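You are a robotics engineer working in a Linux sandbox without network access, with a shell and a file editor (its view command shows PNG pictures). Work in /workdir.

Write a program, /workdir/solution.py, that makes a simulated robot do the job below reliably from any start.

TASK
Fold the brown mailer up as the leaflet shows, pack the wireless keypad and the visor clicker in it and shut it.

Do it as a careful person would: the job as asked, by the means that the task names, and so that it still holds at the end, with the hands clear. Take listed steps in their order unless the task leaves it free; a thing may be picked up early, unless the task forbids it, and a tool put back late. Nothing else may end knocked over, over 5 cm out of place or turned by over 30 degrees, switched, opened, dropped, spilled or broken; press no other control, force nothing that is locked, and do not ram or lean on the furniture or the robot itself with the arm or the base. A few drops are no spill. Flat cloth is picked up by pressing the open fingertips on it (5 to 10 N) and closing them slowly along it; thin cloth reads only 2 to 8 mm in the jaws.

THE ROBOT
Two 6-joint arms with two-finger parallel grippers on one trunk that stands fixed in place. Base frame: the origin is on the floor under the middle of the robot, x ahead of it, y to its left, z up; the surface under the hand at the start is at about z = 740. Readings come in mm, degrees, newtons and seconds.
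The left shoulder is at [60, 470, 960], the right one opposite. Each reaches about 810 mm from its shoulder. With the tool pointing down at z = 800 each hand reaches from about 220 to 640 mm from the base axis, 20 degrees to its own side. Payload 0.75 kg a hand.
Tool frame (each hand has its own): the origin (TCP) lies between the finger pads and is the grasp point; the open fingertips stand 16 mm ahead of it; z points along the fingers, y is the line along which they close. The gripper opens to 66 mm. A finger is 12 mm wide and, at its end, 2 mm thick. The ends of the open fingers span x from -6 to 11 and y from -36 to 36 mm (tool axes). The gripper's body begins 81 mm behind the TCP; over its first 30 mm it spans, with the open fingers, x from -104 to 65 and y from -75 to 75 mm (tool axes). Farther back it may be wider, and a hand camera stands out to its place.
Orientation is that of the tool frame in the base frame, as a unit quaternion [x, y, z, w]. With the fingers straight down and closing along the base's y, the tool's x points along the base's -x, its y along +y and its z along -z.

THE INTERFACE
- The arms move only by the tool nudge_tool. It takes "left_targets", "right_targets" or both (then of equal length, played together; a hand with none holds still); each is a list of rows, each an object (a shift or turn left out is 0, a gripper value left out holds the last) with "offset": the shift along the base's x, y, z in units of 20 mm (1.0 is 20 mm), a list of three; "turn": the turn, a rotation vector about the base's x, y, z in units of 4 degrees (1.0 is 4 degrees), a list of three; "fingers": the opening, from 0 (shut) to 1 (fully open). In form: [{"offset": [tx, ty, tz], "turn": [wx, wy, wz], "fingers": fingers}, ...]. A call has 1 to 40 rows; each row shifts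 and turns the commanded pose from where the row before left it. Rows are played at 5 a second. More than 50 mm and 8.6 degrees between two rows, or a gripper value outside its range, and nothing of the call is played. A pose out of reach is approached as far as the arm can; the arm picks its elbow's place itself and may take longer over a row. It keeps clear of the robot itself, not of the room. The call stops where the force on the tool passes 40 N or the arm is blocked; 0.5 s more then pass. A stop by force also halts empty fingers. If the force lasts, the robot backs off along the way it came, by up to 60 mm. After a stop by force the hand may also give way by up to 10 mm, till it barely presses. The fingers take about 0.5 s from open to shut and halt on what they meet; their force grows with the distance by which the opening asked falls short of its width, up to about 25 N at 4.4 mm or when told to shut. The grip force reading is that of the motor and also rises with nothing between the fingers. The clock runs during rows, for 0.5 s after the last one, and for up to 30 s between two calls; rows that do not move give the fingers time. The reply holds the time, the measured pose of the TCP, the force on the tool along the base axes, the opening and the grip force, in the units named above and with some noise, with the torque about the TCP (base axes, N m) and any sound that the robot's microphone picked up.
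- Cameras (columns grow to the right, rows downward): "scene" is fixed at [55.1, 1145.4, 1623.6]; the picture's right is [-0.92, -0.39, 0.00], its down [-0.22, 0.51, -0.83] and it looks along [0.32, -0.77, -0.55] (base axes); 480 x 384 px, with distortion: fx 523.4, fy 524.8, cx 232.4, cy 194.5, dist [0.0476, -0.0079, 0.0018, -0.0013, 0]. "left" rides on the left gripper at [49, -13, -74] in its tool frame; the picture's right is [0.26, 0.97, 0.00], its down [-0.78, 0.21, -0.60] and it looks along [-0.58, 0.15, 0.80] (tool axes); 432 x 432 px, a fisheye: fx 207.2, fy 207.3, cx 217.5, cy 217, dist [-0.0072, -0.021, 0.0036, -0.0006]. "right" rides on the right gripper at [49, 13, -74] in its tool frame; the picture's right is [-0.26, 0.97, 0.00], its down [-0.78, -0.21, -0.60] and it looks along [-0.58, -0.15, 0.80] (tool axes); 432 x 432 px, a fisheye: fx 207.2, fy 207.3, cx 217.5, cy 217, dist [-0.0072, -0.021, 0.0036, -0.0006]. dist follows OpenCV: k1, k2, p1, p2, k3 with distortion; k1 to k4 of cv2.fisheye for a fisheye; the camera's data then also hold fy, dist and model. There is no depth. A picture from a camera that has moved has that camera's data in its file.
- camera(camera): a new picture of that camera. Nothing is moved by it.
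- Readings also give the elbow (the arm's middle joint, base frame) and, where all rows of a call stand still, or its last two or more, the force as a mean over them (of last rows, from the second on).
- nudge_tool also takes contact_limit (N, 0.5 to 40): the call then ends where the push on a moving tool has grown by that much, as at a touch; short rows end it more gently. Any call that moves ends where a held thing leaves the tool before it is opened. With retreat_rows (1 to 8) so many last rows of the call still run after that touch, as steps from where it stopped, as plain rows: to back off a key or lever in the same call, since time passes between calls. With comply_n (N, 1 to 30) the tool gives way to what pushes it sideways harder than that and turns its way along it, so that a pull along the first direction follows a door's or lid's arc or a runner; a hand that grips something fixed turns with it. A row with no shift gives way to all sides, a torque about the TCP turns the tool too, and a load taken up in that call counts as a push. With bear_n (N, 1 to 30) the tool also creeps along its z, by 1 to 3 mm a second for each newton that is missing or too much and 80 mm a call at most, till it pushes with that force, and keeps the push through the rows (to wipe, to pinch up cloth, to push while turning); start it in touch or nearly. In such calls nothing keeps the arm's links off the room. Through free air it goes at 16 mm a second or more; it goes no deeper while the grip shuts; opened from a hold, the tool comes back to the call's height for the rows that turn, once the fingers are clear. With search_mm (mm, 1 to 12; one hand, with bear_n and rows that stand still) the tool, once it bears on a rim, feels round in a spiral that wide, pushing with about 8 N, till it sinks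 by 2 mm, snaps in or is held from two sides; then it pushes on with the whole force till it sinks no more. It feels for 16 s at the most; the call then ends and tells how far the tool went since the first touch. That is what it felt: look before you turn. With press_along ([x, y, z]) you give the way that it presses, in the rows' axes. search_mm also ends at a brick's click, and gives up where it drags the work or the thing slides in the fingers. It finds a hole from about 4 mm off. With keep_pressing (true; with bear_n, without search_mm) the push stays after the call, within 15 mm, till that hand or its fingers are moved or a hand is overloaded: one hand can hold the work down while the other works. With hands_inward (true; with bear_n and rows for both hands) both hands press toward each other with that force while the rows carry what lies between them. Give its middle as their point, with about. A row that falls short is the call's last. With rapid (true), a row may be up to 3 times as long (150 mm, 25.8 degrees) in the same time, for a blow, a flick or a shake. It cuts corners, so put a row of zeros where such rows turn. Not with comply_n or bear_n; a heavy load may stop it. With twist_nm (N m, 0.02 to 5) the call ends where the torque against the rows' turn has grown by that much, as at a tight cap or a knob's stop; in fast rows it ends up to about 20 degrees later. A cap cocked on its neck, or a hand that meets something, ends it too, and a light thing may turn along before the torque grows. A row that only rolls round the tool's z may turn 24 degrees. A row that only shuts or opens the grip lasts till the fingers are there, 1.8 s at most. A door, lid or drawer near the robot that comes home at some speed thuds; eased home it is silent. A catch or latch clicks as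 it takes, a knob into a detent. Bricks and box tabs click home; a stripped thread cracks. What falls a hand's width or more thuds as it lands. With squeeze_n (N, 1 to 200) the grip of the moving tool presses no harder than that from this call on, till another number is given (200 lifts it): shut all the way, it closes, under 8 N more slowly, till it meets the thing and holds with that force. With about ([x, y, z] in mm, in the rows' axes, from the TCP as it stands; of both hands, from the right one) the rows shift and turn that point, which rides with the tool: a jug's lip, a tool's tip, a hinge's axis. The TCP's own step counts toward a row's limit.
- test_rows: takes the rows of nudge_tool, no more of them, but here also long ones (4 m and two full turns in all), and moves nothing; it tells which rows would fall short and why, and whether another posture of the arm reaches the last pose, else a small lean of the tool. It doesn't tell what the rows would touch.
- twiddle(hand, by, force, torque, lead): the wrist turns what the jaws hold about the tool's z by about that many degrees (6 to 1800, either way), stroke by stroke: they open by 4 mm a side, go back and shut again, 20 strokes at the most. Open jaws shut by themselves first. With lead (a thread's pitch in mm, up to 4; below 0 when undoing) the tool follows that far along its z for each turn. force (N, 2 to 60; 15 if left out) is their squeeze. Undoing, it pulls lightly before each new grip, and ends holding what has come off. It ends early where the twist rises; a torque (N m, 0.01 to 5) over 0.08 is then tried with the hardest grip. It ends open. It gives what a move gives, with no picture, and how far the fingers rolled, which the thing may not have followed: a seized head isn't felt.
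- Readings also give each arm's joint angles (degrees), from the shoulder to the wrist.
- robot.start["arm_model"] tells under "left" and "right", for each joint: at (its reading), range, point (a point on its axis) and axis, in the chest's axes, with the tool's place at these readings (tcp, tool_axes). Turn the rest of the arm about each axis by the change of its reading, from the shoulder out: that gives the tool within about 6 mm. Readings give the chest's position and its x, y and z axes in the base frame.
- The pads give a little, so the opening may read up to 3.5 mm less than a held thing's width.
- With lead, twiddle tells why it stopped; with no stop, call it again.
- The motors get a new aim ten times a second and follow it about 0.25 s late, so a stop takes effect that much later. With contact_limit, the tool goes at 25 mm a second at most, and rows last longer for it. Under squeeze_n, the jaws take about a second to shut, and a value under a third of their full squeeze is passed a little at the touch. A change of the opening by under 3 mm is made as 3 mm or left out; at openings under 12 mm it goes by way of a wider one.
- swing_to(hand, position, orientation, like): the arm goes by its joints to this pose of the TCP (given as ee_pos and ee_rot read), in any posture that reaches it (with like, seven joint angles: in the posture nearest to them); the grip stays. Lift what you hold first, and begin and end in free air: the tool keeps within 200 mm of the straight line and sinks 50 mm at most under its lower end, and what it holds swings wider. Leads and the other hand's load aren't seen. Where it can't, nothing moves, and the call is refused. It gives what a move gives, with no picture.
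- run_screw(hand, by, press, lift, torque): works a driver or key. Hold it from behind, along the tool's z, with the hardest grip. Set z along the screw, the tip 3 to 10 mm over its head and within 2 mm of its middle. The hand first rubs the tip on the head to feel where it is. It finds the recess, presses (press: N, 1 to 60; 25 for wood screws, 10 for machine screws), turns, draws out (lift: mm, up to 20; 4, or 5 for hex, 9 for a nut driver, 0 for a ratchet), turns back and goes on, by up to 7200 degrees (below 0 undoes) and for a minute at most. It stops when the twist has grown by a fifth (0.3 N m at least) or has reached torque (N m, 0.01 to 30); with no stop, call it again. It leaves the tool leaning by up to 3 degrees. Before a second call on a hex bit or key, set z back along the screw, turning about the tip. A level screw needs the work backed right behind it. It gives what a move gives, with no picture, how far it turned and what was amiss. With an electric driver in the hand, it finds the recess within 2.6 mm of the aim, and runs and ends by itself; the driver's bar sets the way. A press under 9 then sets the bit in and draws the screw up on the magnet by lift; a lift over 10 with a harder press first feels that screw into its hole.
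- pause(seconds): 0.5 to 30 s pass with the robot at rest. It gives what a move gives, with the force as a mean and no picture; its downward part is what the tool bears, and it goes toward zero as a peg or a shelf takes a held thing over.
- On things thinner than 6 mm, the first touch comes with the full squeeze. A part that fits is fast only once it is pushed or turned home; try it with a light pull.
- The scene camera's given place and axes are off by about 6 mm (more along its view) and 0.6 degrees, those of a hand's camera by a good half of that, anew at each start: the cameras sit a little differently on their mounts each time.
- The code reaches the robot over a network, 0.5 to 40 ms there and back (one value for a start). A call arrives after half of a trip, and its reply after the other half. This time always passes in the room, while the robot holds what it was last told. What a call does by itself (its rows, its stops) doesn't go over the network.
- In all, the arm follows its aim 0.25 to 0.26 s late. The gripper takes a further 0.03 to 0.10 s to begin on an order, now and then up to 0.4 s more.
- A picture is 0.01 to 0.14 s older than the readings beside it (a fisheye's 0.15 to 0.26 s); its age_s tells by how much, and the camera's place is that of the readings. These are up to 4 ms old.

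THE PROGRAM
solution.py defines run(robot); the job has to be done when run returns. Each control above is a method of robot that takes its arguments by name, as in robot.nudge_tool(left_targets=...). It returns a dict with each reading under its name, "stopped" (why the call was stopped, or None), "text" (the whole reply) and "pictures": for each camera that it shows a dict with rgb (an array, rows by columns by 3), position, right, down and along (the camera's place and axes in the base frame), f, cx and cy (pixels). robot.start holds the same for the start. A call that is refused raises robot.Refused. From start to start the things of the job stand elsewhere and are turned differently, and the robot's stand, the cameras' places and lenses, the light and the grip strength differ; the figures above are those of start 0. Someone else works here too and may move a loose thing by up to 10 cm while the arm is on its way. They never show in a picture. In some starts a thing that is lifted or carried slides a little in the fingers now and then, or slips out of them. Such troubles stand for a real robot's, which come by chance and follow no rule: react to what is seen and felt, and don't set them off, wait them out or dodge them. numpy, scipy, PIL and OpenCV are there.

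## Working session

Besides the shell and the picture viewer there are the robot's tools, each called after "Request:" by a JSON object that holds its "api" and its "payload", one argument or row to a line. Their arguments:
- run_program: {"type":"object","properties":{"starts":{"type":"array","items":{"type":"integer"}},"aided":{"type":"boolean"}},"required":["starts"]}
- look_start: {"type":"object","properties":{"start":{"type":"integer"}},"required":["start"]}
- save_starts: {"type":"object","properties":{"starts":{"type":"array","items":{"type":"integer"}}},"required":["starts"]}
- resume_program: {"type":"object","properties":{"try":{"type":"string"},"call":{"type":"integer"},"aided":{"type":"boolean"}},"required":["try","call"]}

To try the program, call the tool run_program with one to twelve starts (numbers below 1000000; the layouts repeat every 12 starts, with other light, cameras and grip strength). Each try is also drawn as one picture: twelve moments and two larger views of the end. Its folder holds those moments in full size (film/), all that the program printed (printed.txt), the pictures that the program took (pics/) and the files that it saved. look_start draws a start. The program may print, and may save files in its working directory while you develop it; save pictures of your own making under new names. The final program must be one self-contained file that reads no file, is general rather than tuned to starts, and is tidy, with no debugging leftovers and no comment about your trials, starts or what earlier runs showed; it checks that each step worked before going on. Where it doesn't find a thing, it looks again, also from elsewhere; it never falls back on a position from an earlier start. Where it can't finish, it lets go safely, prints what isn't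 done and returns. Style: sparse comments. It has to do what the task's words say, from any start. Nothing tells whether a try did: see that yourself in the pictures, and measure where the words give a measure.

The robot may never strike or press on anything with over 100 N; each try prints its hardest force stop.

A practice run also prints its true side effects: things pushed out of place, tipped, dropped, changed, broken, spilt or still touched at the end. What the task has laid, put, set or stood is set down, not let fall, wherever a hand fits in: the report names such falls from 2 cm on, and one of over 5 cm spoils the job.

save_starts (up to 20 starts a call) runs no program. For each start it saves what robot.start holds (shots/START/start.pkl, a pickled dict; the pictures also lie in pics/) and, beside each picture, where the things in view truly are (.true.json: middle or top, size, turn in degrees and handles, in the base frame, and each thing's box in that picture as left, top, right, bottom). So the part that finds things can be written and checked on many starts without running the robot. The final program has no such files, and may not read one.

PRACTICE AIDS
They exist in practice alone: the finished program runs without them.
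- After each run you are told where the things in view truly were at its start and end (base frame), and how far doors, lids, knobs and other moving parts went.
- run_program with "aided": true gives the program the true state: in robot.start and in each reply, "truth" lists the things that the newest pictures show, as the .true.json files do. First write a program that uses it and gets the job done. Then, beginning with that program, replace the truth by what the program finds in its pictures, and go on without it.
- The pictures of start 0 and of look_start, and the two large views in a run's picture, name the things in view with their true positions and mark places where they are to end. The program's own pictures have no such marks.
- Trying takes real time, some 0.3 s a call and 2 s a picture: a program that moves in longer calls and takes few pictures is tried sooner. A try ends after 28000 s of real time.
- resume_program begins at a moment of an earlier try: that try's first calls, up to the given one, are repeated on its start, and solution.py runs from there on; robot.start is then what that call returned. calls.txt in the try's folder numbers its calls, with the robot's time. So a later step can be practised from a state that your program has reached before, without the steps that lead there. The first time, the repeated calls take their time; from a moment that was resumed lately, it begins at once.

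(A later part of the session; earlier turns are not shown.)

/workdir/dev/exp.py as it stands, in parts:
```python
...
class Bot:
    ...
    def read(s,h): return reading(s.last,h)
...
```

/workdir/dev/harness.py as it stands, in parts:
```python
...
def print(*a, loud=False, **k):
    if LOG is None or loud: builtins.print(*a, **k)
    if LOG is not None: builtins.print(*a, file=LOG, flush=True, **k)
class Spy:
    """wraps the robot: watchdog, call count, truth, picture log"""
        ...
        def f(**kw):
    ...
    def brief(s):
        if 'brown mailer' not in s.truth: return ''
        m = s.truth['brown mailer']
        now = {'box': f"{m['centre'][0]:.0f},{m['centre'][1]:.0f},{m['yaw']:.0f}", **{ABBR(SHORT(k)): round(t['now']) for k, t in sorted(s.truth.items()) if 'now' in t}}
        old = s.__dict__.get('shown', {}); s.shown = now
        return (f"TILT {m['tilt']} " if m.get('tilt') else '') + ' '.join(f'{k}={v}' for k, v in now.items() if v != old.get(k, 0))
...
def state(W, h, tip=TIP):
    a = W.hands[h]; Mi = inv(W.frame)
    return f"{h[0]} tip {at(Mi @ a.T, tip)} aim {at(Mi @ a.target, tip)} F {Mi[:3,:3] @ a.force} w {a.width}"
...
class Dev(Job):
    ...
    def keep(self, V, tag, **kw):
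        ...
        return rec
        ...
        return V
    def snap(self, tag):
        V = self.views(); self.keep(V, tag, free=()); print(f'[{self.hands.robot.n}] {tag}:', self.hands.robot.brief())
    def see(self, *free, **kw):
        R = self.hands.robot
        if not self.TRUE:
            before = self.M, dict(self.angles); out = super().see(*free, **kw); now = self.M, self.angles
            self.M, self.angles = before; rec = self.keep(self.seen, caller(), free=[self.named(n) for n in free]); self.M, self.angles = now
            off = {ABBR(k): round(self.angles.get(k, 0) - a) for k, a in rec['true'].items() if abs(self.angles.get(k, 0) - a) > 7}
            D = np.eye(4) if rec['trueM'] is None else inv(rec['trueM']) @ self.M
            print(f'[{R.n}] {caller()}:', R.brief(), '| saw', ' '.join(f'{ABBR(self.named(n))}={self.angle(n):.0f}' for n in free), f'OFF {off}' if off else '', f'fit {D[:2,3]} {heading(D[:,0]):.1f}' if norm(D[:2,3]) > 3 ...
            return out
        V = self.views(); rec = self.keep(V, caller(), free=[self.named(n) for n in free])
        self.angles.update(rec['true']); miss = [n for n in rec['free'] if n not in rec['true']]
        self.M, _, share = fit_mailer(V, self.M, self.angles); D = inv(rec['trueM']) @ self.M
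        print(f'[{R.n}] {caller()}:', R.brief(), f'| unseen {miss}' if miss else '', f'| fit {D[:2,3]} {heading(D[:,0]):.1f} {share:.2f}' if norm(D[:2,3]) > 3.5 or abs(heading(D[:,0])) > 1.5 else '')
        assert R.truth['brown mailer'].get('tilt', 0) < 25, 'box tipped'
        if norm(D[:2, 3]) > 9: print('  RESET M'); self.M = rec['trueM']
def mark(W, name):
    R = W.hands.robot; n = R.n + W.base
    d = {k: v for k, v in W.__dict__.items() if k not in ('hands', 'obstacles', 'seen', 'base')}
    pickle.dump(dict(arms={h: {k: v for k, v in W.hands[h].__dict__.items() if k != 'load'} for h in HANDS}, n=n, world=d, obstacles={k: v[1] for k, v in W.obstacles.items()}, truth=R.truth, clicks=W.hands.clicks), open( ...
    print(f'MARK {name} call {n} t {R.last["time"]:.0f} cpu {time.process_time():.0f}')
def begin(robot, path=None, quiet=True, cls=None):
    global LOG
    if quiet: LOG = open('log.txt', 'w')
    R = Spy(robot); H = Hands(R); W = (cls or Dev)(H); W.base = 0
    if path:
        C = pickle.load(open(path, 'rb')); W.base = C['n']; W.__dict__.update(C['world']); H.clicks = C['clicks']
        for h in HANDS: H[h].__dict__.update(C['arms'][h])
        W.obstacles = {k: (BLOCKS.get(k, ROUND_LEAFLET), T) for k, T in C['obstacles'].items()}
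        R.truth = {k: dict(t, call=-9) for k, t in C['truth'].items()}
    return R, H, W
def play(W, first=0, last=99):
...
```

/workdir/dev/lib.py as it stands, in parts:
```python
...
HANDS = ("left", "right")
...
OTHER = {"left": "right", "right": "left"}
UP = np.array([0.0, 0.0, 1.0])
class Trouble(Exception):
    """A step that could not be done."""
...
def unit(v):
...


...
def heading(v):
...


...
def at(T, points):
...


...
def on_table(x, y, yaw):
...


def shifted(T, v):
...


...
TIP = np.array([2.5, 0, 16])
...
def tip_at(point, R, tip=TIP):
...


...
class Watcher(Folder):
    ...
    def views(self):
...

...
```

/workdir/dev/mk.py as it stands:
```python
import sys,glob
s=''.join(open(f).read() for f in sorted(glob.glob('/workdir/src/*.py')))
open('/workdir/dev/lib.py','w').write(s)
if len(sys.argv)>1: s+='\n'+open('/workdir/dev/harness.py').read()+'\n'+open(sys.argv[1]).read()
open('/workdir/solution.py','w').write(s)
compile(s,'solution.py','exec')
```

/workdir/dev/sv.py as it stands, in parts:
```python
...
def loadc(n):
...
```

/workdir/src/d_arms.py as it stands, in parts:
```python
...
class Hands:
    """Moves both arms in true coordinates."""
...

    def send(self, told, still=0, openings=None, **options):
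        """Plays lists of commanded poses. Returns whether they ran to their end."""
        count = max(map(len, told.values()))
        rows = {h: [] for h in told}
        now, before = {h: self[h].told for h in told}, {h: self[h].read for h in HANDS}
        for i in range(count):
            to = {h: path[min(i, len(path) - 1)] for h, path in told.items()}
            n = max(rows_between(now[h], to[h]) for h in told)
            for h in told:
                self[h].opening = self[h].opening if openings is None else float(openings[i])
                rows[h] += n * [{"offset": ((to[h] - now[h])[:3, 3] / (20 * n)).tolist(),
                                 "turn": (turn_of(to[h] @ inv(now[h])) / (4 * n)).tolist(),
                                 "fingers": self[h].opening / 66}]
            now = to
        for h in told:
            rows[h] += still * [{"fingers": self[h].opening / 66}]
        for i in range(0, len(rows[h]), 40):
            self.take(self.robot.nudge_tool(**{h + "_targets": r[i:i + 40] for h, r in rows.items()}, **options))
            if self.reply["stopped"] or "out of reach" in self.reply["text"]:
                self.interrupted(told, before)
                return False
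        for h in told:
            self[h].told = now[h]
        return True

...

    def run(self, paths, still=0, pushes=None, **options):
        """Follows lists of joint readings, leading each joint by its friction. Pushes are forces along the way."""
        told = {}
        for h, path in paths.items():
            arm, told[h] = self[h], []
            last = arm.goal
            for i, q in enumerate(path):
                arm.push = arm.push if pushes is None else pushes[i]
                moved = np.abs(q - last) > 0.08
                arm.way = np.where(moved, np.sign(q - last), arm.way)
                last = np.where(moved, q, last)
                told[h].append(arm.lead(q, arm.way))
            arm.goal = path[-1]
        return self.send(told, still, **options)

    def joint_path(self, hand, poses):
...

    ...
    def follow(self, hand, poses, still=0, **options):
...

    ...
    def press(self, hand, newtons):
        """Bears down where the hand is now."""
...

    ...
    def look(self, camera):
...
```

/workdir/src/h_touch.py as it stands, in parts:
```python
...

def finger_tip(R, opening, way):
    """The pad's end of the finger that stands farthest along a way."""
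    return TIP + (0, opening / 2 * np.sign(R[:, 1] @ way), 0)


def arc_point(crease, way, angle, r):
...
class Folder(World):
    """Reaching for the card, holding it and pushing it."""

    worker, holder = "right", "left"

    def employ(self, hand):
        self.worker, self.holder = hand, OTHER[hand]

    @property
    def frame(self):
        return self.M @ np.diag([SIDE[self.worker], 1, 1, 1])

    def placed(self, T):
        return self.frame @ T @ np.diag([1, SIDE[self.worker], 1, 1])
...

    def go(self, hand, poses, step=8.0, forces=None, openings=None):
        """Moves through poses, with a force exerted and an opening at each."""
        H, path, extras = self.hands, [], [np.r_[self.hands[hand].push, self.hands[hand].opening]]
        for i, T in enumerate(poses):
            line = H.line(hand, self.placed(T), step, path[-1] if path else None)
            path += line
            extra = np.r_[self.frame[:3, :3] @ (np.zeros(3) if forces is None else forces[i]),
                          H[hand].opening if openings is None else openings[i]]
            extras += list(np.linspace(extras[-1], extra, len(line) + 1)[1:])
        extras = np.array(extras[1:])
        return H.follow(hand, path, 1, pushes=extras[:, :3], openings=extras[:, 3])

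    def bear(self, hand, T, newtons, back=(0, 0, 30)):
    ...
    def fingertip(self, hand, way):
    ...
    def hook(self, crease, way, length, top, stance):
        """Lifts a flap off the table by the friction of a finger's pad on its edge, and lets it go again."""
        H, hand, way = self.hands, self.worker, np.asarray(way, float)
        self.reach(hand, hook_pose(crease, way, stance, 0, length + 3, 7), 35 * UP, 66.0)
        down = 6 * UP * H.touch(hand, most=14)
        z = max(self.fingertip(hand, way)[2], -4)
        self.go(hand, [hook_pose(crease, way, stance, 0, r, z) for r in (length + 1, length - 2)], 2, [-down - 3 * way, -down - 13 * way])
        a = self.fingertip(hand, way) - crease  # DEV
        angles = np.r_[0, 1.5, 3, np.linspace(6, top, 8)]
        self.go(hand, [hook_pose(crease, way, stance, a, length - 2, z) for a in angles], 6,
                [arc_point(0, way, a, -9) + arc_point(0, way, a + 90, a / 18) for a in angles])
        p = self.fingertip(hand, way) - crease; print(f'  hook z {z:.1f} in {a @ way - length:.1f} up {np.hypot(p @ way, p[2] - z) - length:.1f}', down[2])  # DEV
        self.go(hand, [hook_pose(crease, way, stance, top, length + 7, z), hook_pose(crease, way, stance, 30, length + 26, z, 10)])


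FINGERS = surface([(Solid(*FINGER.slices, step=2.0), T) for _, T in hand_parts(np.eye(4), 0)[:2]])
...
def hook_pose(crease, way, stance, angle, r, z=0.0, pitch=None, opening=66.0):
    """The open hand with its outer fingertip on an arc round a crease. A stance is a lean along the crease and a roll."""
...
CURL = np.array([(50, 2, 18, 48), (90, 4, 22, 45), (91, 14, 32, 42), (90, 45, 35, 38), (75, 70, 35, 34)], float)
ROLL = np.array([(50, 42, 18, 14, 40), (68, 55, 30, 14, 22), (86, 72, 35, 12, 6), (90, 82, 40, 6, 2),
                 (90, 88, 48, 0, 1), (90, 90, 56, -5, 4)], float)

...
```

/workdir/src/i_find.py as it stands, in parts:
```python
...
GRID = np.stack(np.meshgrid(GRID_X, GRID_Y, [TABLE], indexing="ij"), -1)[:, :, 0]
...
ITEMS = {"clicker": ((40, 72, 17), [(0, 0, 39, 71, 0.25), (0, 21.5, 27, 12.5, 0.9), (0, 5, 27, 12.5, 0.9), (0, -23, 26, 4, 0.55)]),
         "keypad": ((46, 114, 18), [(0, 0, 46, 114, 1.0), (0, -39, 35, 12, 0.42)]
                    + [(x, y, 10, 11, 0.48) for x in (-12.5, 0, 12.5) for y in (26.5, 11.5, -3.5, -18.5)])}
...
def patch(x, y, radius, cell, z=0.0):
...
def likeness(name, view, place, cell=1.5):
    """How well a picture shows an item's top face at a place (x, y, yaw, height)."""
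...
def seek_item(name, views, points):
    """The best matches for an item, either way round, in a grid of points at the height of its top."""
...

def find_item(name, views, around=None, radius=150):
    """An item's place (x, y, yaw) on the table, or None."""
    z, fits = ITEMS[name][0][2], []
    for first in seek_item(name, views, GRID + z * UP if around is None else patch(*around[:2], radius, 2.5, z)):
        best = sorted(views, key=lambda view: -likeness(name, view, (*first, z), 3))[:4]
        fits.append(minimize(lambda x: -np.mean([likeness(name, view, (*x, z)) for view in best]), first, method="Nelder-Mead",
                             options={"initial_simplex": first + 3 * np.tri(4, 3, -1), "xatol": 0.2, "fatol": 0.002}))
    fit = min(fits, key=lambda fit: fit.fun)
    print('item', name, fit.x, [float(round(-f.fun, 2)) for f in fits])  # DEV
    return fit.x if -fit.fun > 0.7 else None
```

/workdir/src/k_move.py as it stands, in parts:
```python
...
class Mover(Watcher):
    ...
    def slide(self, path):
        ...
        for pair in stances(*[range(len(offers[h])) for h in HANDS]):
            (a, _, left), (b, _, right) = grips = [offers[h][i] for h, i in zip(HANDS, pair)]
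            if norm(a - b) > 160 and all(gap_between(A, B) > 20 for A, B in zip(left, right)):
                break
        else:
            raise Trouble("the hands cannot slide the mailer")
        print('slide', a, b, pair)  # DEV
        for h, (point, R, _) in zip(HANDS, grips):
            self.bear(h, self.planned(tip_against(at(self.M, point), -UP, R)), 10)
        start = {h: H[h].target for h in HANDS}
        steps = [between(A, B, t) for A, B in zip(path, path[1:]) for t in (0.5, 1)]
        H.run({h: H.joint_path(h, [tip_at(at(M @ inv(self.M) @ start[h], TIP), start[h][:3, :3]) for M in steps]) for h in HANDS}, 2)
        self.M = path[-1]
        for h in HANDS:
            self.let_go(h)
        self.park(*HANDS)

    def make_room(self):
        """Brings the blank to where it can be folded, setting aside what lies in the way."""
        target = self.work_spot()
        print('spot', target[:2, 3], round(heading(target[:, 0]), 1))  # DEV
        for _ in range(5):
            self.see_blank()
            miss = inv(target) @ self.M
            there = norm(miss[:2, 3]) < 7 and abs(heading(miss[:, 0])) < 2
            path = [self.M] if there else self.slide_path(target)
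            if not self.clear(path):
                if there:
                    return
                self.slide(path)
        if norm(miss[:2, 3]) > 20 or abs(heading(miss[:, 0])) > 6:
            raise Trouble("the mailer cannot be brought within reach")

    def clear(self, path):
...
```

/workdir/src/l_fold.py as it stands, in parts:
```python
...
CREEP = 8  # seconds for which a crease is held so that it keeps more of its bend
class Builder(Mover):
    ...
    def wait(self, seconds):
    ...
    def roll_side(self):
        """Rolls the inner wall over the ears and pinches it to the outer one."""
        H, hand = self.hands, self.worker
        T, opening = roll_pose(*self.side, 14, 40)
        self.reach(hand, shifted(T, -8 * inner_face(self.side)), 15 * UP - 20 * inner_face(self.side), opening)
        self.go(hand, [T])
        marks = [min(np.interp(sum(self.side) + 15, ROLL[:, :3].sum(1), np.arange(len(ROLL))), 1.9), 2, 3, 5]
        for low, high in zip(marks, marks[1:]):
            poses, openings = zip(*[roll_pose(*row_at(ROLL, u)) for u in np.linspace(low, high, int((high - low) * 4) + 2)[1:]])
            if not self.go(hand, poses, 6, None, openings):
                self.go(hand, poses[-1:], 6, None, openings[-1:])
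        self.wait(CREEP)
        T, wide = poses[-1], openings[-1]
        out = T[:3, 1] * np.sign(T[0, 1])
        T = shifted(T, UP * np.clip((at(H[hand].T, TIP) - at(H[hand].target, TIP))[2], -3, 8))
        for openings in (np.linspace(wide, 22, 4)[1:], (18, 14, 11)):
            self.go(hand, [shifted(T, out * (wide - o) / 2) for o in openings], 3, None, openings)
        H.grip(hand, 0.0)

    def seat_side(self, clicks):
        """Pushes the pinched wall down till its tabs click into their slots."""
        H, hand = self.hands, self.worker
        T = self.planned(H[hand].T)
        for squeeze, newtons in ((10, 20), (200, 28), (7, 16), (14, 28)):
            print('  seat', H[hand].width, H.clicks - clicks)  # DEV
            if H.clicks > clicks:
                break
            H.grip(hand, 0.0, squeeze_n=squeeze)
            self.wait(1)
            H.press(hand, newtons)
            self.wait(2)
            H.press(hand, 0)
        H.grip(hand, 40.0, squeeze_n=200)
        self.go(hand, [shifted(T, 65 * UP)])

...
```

```bash
cd /workdir && sed -n 42,62p runs/052*/printed.txt | cut -c1-200; for r in 049 050 051; do echo == $r; grep -v "^touch\|^in \|^up " runs/${r}*/printed.txt | tail -24 | cut -c1-150; done
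```

```text
r tip [83.2 -6.4 35.8] aim [83.6 -6.8 35.2] F [ 3.9 -2.2  0.4] w 9.0
[237] sq10: TILT 1 Lbe=82 
  [238] ODD heard: click, click
r tip [85.6 -7.9 27.3] aim [83.8 -5.7 35.8] F [-2.6  0.8 15.3] w 9.8
[241] N20: box=386,-34,-91 Lbe=80 Rinner=101 Rtop=80 
[246] out: Rinner=100 Rtop=79 
r tip [75.3 -0.1 64.9] aim [76. -0. 62.] F [ 2.7 -1.5  4.2] w 0.0
[266] top15:  
[270] top28: Rinner=86 Rtop=95 
[279] end: front=89 lid=-1 | fit [3.3 3.3] -1.2 0.54
MARK side call 586
touch [222.5   7.4   8.9]
in [204.2  -2.   12.6] [-5.1 -4.8  1.3]
up [29.6  7.  75.8] 81.37201291175415
[305] hooked: box=387,-34,-91 Louter=0 
touch [225.4   4.1   0.6]
in [214.   -7.7   0.6] [-7.3 -6.   2.7]
up [43.7  1.5 54.1] 69.5016104447414
[325] hooked: box=389,-36,-93 back=90 Linner=-1 Louter=1 Ltop=-1 lid=0 Rtop=94 
touch [224.5   6.    0.7]
in [213.3  -3.3   0.7] [-8.5 -5.5  4.6]
== 049
[262] pinch: TILT 1 back=83 Rinner=93 Rtop=77 
r tip [72.7 -0.6 57. ] aim [80.6 -5.1 39.6] F [-0.2  0.3 -7.9] w 9.5
[265] lift: TILT 4 box=390,-17,-91 back=86 front=88 Lbe=86 Lfe=84 Louter=2 Rbe=90 Rinner=112 Router=90 Rtop=68 
r tip [ 84.4 -13.2  49.4] aim [ 80.7 -10.2  58.1] F [2.4 0.5 1.9] w 8.7
[269] A14: TILT 2 box=387,-19,-92 Lbe=79 Louter=1 Rinner=107 Rtop=74 | fit [ 0.1 10.6] 0.2 0.46
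r tip [ 87.  -20.7  38.4] aim [ 82.  -15.5  49.4] F [-2.3  2.2 18. ] w 8.4
[272] A28: box=381,-22,-91 Lbe=78 Rinner=103 Rtop=77 
r tip [65.9  8.5 80.5] aim [74.2  2.8 65. ] F [-2.2  0.9 -3. ] w 0.0
[279] regrip: box=386,-12,-90 back=83 Louter=0 Rtop=76 
  [281] ODD heard: click, click
r tip [82.8 -4.2 66.7] aim [82.  -4.2 67. ] F [-1.2  2.9 19.5] w 0.0
[283] B14: TILT 1 box=385,-12,-90 back=87 Rinner=98 Rtop=82 
r tip [80.  -2.  74.7] aim [84.4 -2.4 65. ] F [-5.9  3.9 -2.3] w 0.0
[290] regrip: box=385,-13,-90 back=88 Rinner=97 Rtop=83 
r tip [84.3 -8.4 66.4] aim [84.3 -8.4 66.6] F [-5.3  3.7 24.5] w 0.0
[294] B8: TILT 1  
r tip [78.1  0.5 74.2] aim [84.  -2.5 65. ] F [ 2.9 -2.3  0.9] w 0.0
[301] regrip:  
r tip [79.9 -2.3 66.3] aim [79.2 -2.3 66.9] F [-3.5  3.9 19.7] w 0.0
[305] B8: TILT 1 Rinner=92 Rtop=88 
[310] open: box=384,-13,-90 Rinner=91 Rtop=89 
[314] left:  
[322] end:  
MARK side call 629
== 050
[164] u2: box=384,-38,-91 Rbe=89 Rinner=91 Rwing=-3 Router=78 Rtop=5 
r tip [67.7 -6.1 56.4] aim [66.4 -8.  54.9] F [ 5.5 -1.9  5.5] w 51.5
[167] u3: Lbe=81 Rfe=89 Rinner=102 Router=85 
r tip [68.7 -6.2 44.6] aim [68.6 -8.  41.5] F [ 6.6 -2.2  4. ] w 43.4
[170] u4: box=385,-37,-91 Lbe=82 Rinner=116 Router=88 Rtop=7 
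r tip [72.6 -7.7 32. ] aim [74.8 -8.  28.9] F [ 5.  -3.5  3. ] w 29.4
[173] u5: box=385,-36,-91 Rbe=90 Rfe=90 Rinner=137 Router=90 Rtop=10 
r tip [78.  -8.3 29.6] aim [85.5 -8.  23.1] F [ 3.5 -4.9  7.1] w 14.6
[176] u6: front=89 Lbe=83 Rinner=131 Router=91 Rtop=37 
9.0
[180] pinch: Lbe=84 Rinner=122 Router=90 Rtop=58 
r tip [82.1 -8.4 28.1] aim [81.5 -8.7 28.6] F [-1.   2.5 -1.1] w 8.1
[183] down: Rinner=121 
r tip [82.4 -9.5 27.6] aim [83.  -8.7 27.9] F [ 5.9 -3.9 15.3] w 8.4
[187] rock5: box=384,-36,-91 Lbe=83 Rinner=120 Rtop=60 
r tip [85.  -6.7 27. ] aim [84.5 -8.7 27.1] F [ 7.3 -1.4 13.1] w 10.1
[191] rock10: back=91 Rinner=119 
r tip [87.3 -6.9 26.6] aim [86.  -8.7 26.3] F [ 9.7 -1.8 14.7] w 13.7
[195] rock15: Lbe=84 Rtop=61 
r tip [88.6 -7.4 26.1] aim [87.5 -8.7 25.5] F [11.3 -4.9 15. ] w 17.4
[199] rock20: box=384,-35,-91 
[204] out: back=92 Louter=1 Rinner=103 Rtop=48 
[212] end: back=76 Lbe=82 lid=-1 Rbe=84 Rfe=88 Rinner=76 Rwing=-1 Router=52 Rtop=34 
MARK side call 519
== 051
    ~~~~^^^^^
  File "solution.py", line 1093, in ears
    ear(R,W,'right front ear',-1,(50,177,58),(50,177,62))
    ~~~^^^^^^^^^^^^^^^^^^^^^^^^^^^^^^^^^^^^^^^^^^^^^^^^^^
  File "<string>", line 7, in ear
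  File "solution.py", line 856, in reach
    self.travel(hand, H.joint_path(hand, [self.placed(shifted(T, back))])[0])
    ~~~~~~~~~~~^^^^^^^^^^^^^^^^^^^^^^^^^^^^^^^^^^^^^^^^^^^^^^^^^^^^^^^^^^^^^^
  File "solution.py", line 780, in travel
    self.hands.swing(hand, q)
    ~~~~~~~~~~~~~~~~^^^^^^^^^
  File "solution.py", line 448, in swing
    self.take(self.robot.swing_to(hand=hand, position=T[:3, 3].tolist(), like=np.insert(q, 2, 0).tolist(),
              ~~~~~~~~~~~~~~~~~~~^^^^^^^^^^^^^^^^^^^^^^^^^^^^^^^^^^^^^^^^^^^^^^^^^^^^^^^^^^^^^^^^^^^^^^^^^
                                  orientation=Rotation.from_matrix(T[:3, :3]).as_quat().tolist()))
                                  ^^^^^^^^^^^^^^^^^^^^^^^^^^^^^^^^^^^^^^^^^^^^^^^^^^^^^^^^^^^^^^^
  File "solution.py", line 1032, in f
    r = getattr(s.r, name)(**kw); s.n += 1; s.t = time.time(); s.note(r)
    return self._answer()
           ~~~~~~~~~~~~^^
Refused: it found no way there; nothing moved
```

```bash
cd /workdir && cat dev/sv.py; ls runs/054_start1 runs/054_start1/pics | head -50; cat runs/054_start1/pics/020*.json | head -50 | tr -d '\n ' | cut -c1-900; cat dev/off.py dev/t8.py
```

```text
import sys;sys.path.insert(0,'/workdir/dev')
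exec(open('/workdir/dev/lib.py').read());exec(open('/workdir/dev/harness.py').read())
from PIL import Image
def load(n,run='053'):
    D=pickle.load(open(f'/workdir/runs/{run}_start{n}/survey.pkl','rb'))
    class Fake: start=pickle.load(open(f'/workdir/shots/{n}/start.pkl','rb'));Refused=Exception
    H=Hands(Fake);V=[]
    for d in D['views']:
        v=View(d['lens']);v.camera=d['camera'];v.read=d['read'];v.angles=d['angles'];V.append(v)
    return H,V,D['truth']
def tile(ims,cols,path='/workdir/v/s.png'):
    ims=[Image.fromarray(np.clip(i,0,255).astype(np.uint8)).convert('RGB') if not isinstance(i,Image.Image) else i for i in ims]
    w=max(i.width for i in ims);h=max(i.height for i in ims);S=Image.new('RGB',(w*min(cols,len(ims)),h*((len(ims)+cols-1)//cols)))
    for k,i in enumerate(ims): S.paste(i,(w*(k%cols),h*(k//cols)))
    S.save(path)
def loadc(n):
    H,V,T=load(n);C=pickle.load(open(f'/workdir/runs/053_start{n}/cal.pkl','rb'))
    for h in HANDS: H[h].error=C['err'][h]
    for v,t in zip(V,C['T']): v.T=t
    return H,V,T,on_table(*C['place'])
runs/054_start1:
calls.txt
film
film.png
log.txt
mark_0.pkl
pics
printed.txt
sees.pkl
solution.py

runs/054_start1/pics:
000_left.json
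000_left.png
000_right.json
000_right.png
000_scene.json
000_scene.png
005_left.json
005_left.png
006_right.json
006_right.png
008_left.json
008_left.png
009_right.json
009_right.png
011_left.json
011_left.png
012_right.json
012_right.png
015_left.json
015_left.png
016_right.json
016_right.png
020_left.json
020_left.png
024_left.json
024_left.png
028_left.json
028_left.png
031_left.json
031_left.png
035_left.json
035_left.png
039_left.json
039_left.png
043_left.json
043_left.png
047_left.json
047_left.png
{"position":[422.3,104.1,983.0],"right":[0.9467,-0.3005,0.1161],"down":[-0.315,-0.939,0.1381],"along":[0.0676,-0.1673,-0.9835],"f":207.2,"cx":217.5,"cy":217.0,"fy":207.3,"dist":[-0.0072,-0.021,0.0036,-0.0006],"model":"fisheye","age_s":0.188}
import sys;sys.path.insert(0,'/workdir/dev')
exec(open('/workdir/dev/lib.py').read());exec(open('/workdir/dev/harness.py').read())
class Fake:
    start=pickle.load(open('/workdir/shots/55/start.pkl','rb'));Refused=Exception
H=Hands(Fake);W=Folder(H);W.M=on_table(370,-25,-90)
for h in HANDS: H[h].goal=PARK.copy()
def put(h,T,opening=0):
    H[h].goal=H[h].solve(W.placed(T),3);H[h].opening=opening;assert H[h].goal is not None
def detail(h,steps,opening=0,touch=()):
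    room=W.room(h)
    for T,st in steps:
        q=H[h].solve(W.placed(T),3)
        if q is None: print(st,'unreachable',H[h].postures(W.placed(T))[:1]);continue
        P=arm_parts(H[h],q,opening);F=W.frames(**st)
        g={n:(gap_to(P[:2],at(F[n],CARD_POINTS[n])),gap_to(P[2:],at(F[n],CARD_POINTS[n]))) for n in PANELS}
        print({ABBR(k):round(v) for k,v in st.items()},'room %.0f'%room(P),'q',q.round(),' '.join(f'{ABBR(n)}:{a:.0f}/{b:.0f}' for n,(a,b) in g.items() if min(a,b)<14))
def rank(h,options,plan,opening=0,touch=(),n=8):
    room=W.room(h);r=sorted([(W.rate(h,plan(o),opening,touch,room),i,o) for i,o in enumerate(options)],key=lambda t:(-t[0],t[1]))
    print(h,' '.join(f'{o}:{g:.0f}' for g,i,o in r[:n]));return r[0][2]
from itertools import product
from scipy.optimize import differential_evolution as de
W.M=on_table(378,-25,-90)
def hold_pose(x,y,t,hd,ro,z=3.): return tip_against(np.array([x,y,z]),-UP,lean(t,hd,ro))
def design(bounds,make,holder='left',it=20,pop=8,cost=lambda v:0,cap=16):
    """make(v) -> (holder pose, holder touch, [(steps, opening, touch)...])"""
    h=OTHER[holder]
    def score(v,show=False):
        T,ht,strokes=make(v);H[h].goal=PARK;g=30
        if T is not None:
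            states=[(T,st) for steps,_,_ in strokes for _,st in steps]
            g=W.rate(holder,states,0,ht)
            if show: detail(holder,[states[0],states[-1]])
            if g<-50: return 100
            put(holder,T)
        else: H[holder].goal=PARK
        for steps,w,touch in strokes:
            g=min(g,W.rate(h,steps,w,touch))
            if show: detail(h,steps,w)
        return -max(min(g,cap+.1*(g-cap)),-90)+cost(v)
    r=de(score,bounds,maxiter=it,popsize=pop,seed=1,polish=False,tol=0);print('best',r.x.round(),round(-r.fun,1));score(r.x,True);return r.x
exec(open('/workdir/dev/off.py').read())
class Quiet(Exception): pass
for n in map(int,sys.argv[1:]):
    D=pickle.load(open(f'/workdir/runs/053_start{n}/room.pkl','rb'));W=Builder(H);W.M=D['M'];W.table=D['outline'];t=time.time()
    W.obstacles={'leaflet':(ROUND_LEAFLET,D['leaflet']),**{k:(BLOCKS[k],T) for k,T in D['items'].items()}}
    S=W.work_spot();path=W.slide_path(S);print(n,'spot',S[:2,3],round(heading(S[:,0])),'gap %.0f'%LEAFLET.gap(D['leaflet'],at(S,OUTLINE)),'path gap %.0f'%min(LEAFLET.gap(D['leaflet'],at(M,OUTLINE)) for M in path[1:]),'bulge',(path[8]-between(W.M,S,.5))[:2,3],round(time.time()-t,1))
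    busy = np.vstack([card_points(unfold(M, {}))[::2] for M in path] + [at(path[-1], low_hand_points())]);busy[:,2]=TABLE+5
    for name in ITEMS:
        place=W.obstacles.pop(name)[1];g=BLOCKS[name].gap(place,busy)
        print('   ',name,'gap %.0f'%g,{h:list(W.grips(name,place,h,stances((0,180),(0,12,-12,24,-24),(0,8,-8))))[:2] for h in HANDS})
        if g>=9: W.obstacles[name]=(BLOCKS[name],place)
    def stop(*a): raise Quiet
    W.bear=stop
    try: W.slide(path)
    except Quiet: pass
    except Trouble as e: print(e)
    print('    t',round(time.time()-t,1))
```

```bash
cd /workdir && python3 - <<'E'
import re
s=open('src/i_find.py').read()
old=s[s.index('def find_item('):]
new='''def find_item(name, views, around=None, radius=150):
    """An item's place (x, y, yaw) on the table, or None."""
    z, fits = ITEMS[name][0][2], []
    for first in seek_item(name, views, GRID + z * UP if around is None else patch(*around[:2], radius, 2.5, z)):
        scores = np.array([likeness(name, view, (*first, z), 3) for view in views])
        best = [views[k] for k in np.argsort(-scores)[:3] if scores[k] >= min(0.8 * scores.max(), scores.max())]
        fits.append(minimize(lambda x: -np.mean([likeness(name, view, (*x, z)) for view in best]), first, method="Nelder-Mead",
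                             options={"initial_simplex": first + 3 * np.tri(4, 3, -1), "xatol": 0.2, "fatol": 0.002}))
    fit = min(fits, key=lambda fit: fit.fun)
    print('item', name, fit.x, [float(round(-f.fun, 2)) for f in fits])  # DEV
    return fit.x if -fit.fun > 0.74 else None
'''
open('src/i_find.py','w').write(s.replace(old,new))
E
python3 dev/mk.py; cat > dev/t10.py <<'E'
exec(open('/workdir/dev/sv.py').read())
for n in range(12):
    H,V,T,M=loadc(n);G=M@inv(on_table(*T['brown mailer']['centre'][:2],T['brown mailer']['yaw']))
    for name,k in (('clicker','visor clicker'),('keypad','wireless keypad')):
        p=at(G,T[k]['centre']);print(n,'true',p[:2],T[k]['yaw'],end=' ');find_item(name,V)
        rng=np.random.default_rng(n);q=np.array([450,-p[1]*.9])
        print('     false:',end=' ');find_item(name,V[:8:3],q)
E
timeout 500 python3 dev/t10.py
```

```text
0 true [429.2 339.3] -137.0 item clicker [ 427.8  339.6 -136.1] [0.92, 0.52]
     false: item clicker [ 512.1 -307.7  165.7] [0.65, 0.51]
0 true [ 548.1 -340.4] 74.0 item keypad [ 548.6 -340.5   73.6] [0.81, 0.5]
     false: item keypad [ 580.   212.2 -178.6] [0.45, 0.38]
1 true [701.2 197.8] -20.0 item clicker [700.3 195.2 -21.5] [0.86, 0.55]
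     false: item clicker [ 572.6  -15.9 -190.9] [0.0, 0.48]
1 true [ 249.4 -277.4] 178.0 item keypad [ 248.  -277.  -181.8] [0.85, 0.39]
     false: item keypad [ 598.2  338.8 -136.4] [0.41, 0.41]
2 true [706.  197.7] -56.0 item clicker [703.7 197.  -57.1] [0.83, 0.55]
     false: item clicker [286.3 -59.2 -84.2] [0.4, 0.47]
2 true [ 359.2 -283.1] -157.0 item keypad [ 360.6 -283.5 -157. ] [0.89, 0.42]
     false: item keypad [345.5 139.1  43. ] [0.33, 0.46]
3 true [670.2 113.7] -143.0 item clicker [ 669.9  116.6 -143. ] [0.89, 0.62]
     false: item clicker [497.5 -38.8  -2.6] [0.53, 0.55]
3 true [ 283.9 -343.2] 80.0 item keypad [ 283.9 -342.9   78.2] [0.81, 0.42]
     false: item keypad [ 504.4  305.6 -144.1] [0.41, 0.31]
4 true [477.  341.7] -16.0 item clicker [475.3 340.3 -16.4] [0.91, 0.67]
     false: item clicker [ 622.7 -421.2  116.6] [0.48, 0.0]
4 true [ 417.2 -180.8] 27.0 item keypad [ 419.5 -180.1   26.5] [0.86, 0.54]
     false: item keypad [615.7 215.4   0.9] [0.31, 0.43]
5 true [452.1 427.9] -152.0 item clicker [ 453.3  427.7 -151.1] [0.7, 0.93]
     false: item clicker [ 591.  -537.4   -1.7] [0.51, 0.59]
5 true [ 468.6 -179. ] -104.0 item keypad [ 468.4 -179.7 -104.5] [0.86, 0.45]
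     false: item keypad [577.4 216.7  -3.6] [0.29, 0.4]
6 true [439.3 373.6] 82.0 item clicker [440.1 373.7  81.7] [0.93, 0.61]
     false: item clicker [ 482.9 -232.3   15.2] [0.62, 0.42]
6 true [ 478.6 -180.1] 13.0 item keypad [ 480.  -177.4   14.3] [0.81, 0.45]
     false: item keypad [364.4 289.6  97.1] [0.43, 0.43]
7 true [428.4 252.9] 108.0 item clicker [428.6 253.7 107.5] [0.9, 0.58]
     false: item clicker [ 501.6 -233.6 -144.5] [0.59, 0.42]
7 true [ 522.4 -283.4] -144.0 item keypad [ 525.3 -283.  -144.7] [0.86, 0.36]
     false: item keypad [ 582.9  203.4 -176.2] [0.5, 0.37]
8 true [471.1 490.8] -10.0 item clicker [470.5 489.5 -11. ] [0.89, 0.63]
     false: item clicker [ 607.6 -290.9  155.9] [0.0, 0.55]
8 true [ 422.5 -110.7] -139.0 item keypad [ 421.6 -110.7 -138.5] [0.84, 0.33]
     false: item keypad [571.7 193.7 -16.4] [0.18, 0.43]
9 true [301.8 350.9] 119.0 item clicker [300.5 351.9 119.5] [0.9, 0.59]
     false: item clicker [ 472.2 -260.  -141.5] [0.59, 0.51]
9 true [ 494.5 -308.1] -143.0 item keypad [ 497.  -307.5 -142.1] [0.82, 0.0]
     false: item keypad [304.9 375.7  29.2] [0.42, 0.47]
10 true [675.9 212.1] -93.0 item clicker [675.5 208.8 -94.3] [0.9, 0.56]
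     false: item clicker [ 390.8 -265.9 -167.5] [0.62, 0.0]
10 true [ 352.7 -297.1] -79.0 item keypad [ 352.  -296.5  -78.8] [0.87, 0.41]
     false: item keypad [570.3 497.7  73.8] [0.43, 0.43]
11 true [348.3 335.1] 41.0 item clicker [350.  333.6  41.3] [0.93, 0.67]
     false: item clicker [ 602.8 -454.3  118. ] [0.54, 0.0]
11 true [ 452.  -161.7] 43.0 item keypad [ 449.7 -162.6   43.1] [0.85, 0.44]
     false: item keypad [489.8 168.4  -0.9] [0.44, 0.25]
```

```bash
cd /workdir && python3 - <<'E'
def sub(f,*pairs):
    s=open(f).read()
    for a,b in zip(pairs[::2],pairs[1::2]):
        assert s.count(a)==1,(f,a,s.count(a)); s=s.replace(a,b)
    open(f,'w').write(s)
sub('src/i_find.py','> 0.74','> 0.72')
sub('src/d_arms.py',
'''self[h].opening = self[h].opening if openings is None else float(openings[i])''',
'''self[h].opening = float(openings[h][i]) if h in openings else self[h].opening''',
'def send(self, told, still=0, openings=None, **options):','def send(self, told, still=0, openings=(), **options):',
'def run(self, paths, still=0, pushes=None, **options):','def run(self, paths, still=0, pushes=(), **options):',
'arm.push = arm.push if pushes is None else pushes[i]','arm.push = pushes[h][i] if h in pushes else arm.push')
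sub('src/h_touch.py',
'''    def go(self, hand, poses, step=8.0, forces=None, openings=None):
        """Moves through poses, with a force exerted and an opening at each."""''',
'''    def go(self, hand, poses, step=8.0, forces=None, openings=None, brace=0.0):
        """Moves through poses, with a force exerted and an opening at each. The other hand may brace against it."""''',
'''        return H.follow(hand, path, 1, pushes=extras[:, :3], openings=extras[:, 3])
''','''        paths, pushes, mate = {hand: H.joint_path(hand, path)}, {hand: extras[:, :3]}, H[OTHER[hand]]
        if brace:
            paths[mate.hand], pushes[mate.hand] = [mate.goal] * len(path), mate.push * UP - brace * extras[:, :3] * (1, 1, 0)
        return H.run(paths, 1, pushes, openings={hand: extras[:, 3]})
''',
'''        self.go(hand, [hook_pose(crease, way, stance, 0, r, z) for r in (length + 1, length - 2)], 2, [-down - 3 * way, -down - 13 * way])
        a = self.fingertip(hand, way) - crease  # DEV
        angles = np.r_[0, 1.5, 3, np.linspace(6, top, 8)]
        self.go(hand, [hook_pose(crease, way, stance, a, length - 2, z) for a in angles], 6,
                [arc_point(0, way, a, -9) + arc_point(0, way, a + 90, a / 18) for a in angles])
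        p = self.fingertip(hand, way) - crease; print(f'  hook z {z:.1f} in {a @ way - length:.1f} up {np.hypot(p @ way, p[2] - z) - length:.1f}', down[2])  # DEV
        self.go(hand, [hook_pose(crease, way, stance, top, length + 7, z), hook_pose(crease, way, stance, 30, length + 26, z, 10)])
''','''        self.go(hand, [hook_pose(crease, way, stance, 0, r, z) for r in (length + 1, length - 2)], 2,
                [-down - 3 * way, -down - (PRELOAD + 2) * way], brace=0.55)
        r = np.clip((self.fingertip(hand, way) - crease) @ way, length - 6, length + 2)
        angles = np.r_[0, 1.5, 3, np.linspace(6, top, 8)] if not self.FAST else np.r_[0, 3, np.linspace(9, top, 5)]
        self.go(hand, [hook_pose(crease, way, stance, a, r, z) for a in angles], 14 if self.FAST else 6,
                [arc_point(0, way, a, -PRELOAD * min(1, 1.5 - a / 50)) + arc_point(0, way, a + 90, a / 18) for a in angles], brace=0.65)
        p = self.fingertip(hand, way) - crease; print(f'  hook z {z:.1f} in {r - length:.1f} up {np.hypot(p @ way, p[2] - z) - length:.1f}', down[2], 'fast' * self.FAST)  # DEV
        self.go(hand, [hook_pose(crease, way, stance, top, length + 7, z), hook_pose(crease, way, stance, 30, length + 26, z, 10)], brace=1.0)
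''',
'''def finger_tip(''','''PRELOAD = 16.0


def finger_tip(''',
'''    worker, holder = "right", "left"
''','''    worker, holder = "right", "left"
    FAST = False  # DEV
''')
sub('src/k_move.py',
'-UP, R)), 10)\n','-UP, R)), 15)\n',
'''        H.run({h: H.joint_path(h, [tip_at(at(M @ inv(self.M) @ start[h], TIP), start[h][:3, :3]) for M in steps]) for h in HANDS}, 2)
''','''        tips = {h: np.array([at(M @ inv(self.M) @ start[h], TIP) for M in [self.M] + steps]) for h in HANDS}
        H.run({h: H.joint_path(h, [tip_at(tip, start[h][:3, :3]) for tip in tips[h][1:]]) for h in HANDS}, 2,
              {h: 6 * unit(np.diff(tips[h], axis=0)) - 15 * UP for h in HANDS})
        print('  slid', [at(H[h].T, TIP) - tips[h][-1] for h in HANDS])  # DEV
''',
'''        for _ in range(5):
            self.see_blank()
            miss = inv(target) @ self.M
            there = norm(miss[:2, 3]) < 7 and abs(heading(miss[:, 0])) < 2
''','''        for tries in range(8):
            self.see_blank()
            miss = inv(target) @ self.M
            there = max(norm(miss[:2, 3]) / 7, abs(heading(miss[:, 0])) / 2) < max(1, tries / 2.5)
''',
'''        if norm(miss[:2, 3]) > 20 or abs(heading(miss[:, 0])) > 6:
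            raise Trouble("the mailer cannot be brought within reach")
''','''        raise Trouble("the mailer cannot be brought within reach")
''')
sub('src/l_fold.py',
'''ROLL_PLACEHOLDER''' if False else '''        for low, high in zip(marks, marks[1:]):
''','''        for low, high in zip(marks, marks[1:]):
''',
'''                self.go(hand, poses[-1:], 6, None, openings[-1:])
        self.wait(CREEP)
''','''                self.go(hand, poses[-1:], 6, None, openings[-1:])
            if high == self.WAIT:
                self.wait(CREEP)
            self.snap(f'u{high}')  # DEV
''',
'''            self.go(hand, [shifted(T, out * (wide - o) / 2) for o in openings], 3, None, openings)
''','''            self.go(hand, [shifted(T, out * (wide - o) / 2) for o in openings], 3, None, openings)
            self.snap('close')  # DEV
''',
'''            print('  seat', H[hand].width, H.clicks - clicks)  # DEV
''','''            self.snap('seat')  # DEV
''',
'''            H.press(hand, newtons)
            self.wait(2)
            H.press(hand, 0)
''','''            H.press(hand, newtons)
            self.wait(2)
            self.snap(f'S{squeeze} N{newtons}')  # DEV
            H.press(hand, 0)
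''',
'((10, 20), (200, 28), (7, 16), (14, 28))','((10, 20), (14, 29), (200, 29), (7, 16))')
sub('src/h_touch.py','(86, 72, 35, 12, 6), (90, 82, 40, 6, 2),\n                 (90, 88, 48, 0, 1), (90, 90, 56, -5, 4)]','(88, 75, 32, 12, 1), (90, 86, 36, 6, -3),\n                 (90, 88, 48, 0, -3), (90, 90, 56, -5, 1)]')
sub('dev/harness.py',
'''        V = self.views(); self.keep(V, tag, free=()); print(f'[{self.hands.robot.n}] {tag}:', self.hands.robot.brief())
''','''        H = self.hands; V = [H.look(c) for c in cams or (self.worker, 'scene')]
        for i, v in enumerate(V):
            v.n = H.robot.n - len(V) + 1 + i
            if v.camera == 'scene' and self.scene is not None: v.T = self.scene
        self.keep(V, tag, free=()); print(f'[{H.robot.n}] {tag}:', H.robot.brief(), '|', state(self, self.worker)); mark(self)
''','def snap(self, tag):','def snap(self, tag, cams=None):',
'''        if norm(D[:2, 3]) > 9: print('  RESET M'); self.M = rec['trueM']
def mark(W, name):
    R = W.hands.robot; n = R.n + W.base
''','''        if norm(D[:2, 3]) > 9: print('  RESET M'); self.M = rec['trueM']
        mark(self)
    def see_blank(self):
        super().see_blank(); R = self.hands.robot
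        if 'brown mailer' in R.truth: self.G = self.M @ inv(R.M())
def mark(W, name=None):
    R = W.hands.robot; n = R.n + W.base; os.makedirs('m', exist_ok=True)
''',
'''open(f'mark_{name}.pkl', 'wb'))
    print(f'MARK''','''open(f'm/{n}.pkl', 'wb'))
    if name: print(f'MARK''',
'''            return out
''','''            mark(self); return out
''',
'''R = Spy(robot); H = Hands(R); W = (cls or Dev)(H); W.base = 0
''','''R = Spy(robot); H = Hands(R); W = (cls or Dev)(H); W.base = 0
    import re; W.start = int((re.findall(r'start(\\d+)', os.getcwd()) or [-1])[-1]); print(os.getcwd())
''',
"R.truth = {k: dict(t, call=-9) for k, t in C['truth'].items()}","R.truth = {k: dict(t, call=-9) for k, t in C['truth'].items()}; R.n = W.base; W.base = 0")
E
cat > dev/x.py <<'E'
def run(robot):
    R,H,W=begin(robot)
    k=W.start if W.start>=0 else int(abs(robot.start['left_ee_pos'][0])*10)
    W.FAST=k%2==1;W.WAIT=(3,5)[k//2%2];print('variant',W.FAST,W.WAIT)
    play(W)
E
python3 dev/mk.py dev/x.py; grep -n "openings=\|pushes=" src/*.py
```

```text
src/d_arms.py:105:    def send(self, told, still=0, openings=(), **options):
src/d_arms.py:142:    def run(self, paths, still=0, pushes=(), **options):
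src/h_touch.py:88:    def go(self, hand, poses, step=8.0, forces=None, openings=None, brace=0.0):
src/h_touch.py:101:        return H.run(paths, 1, pushes, openings={hand: extras[:, 3]})
```

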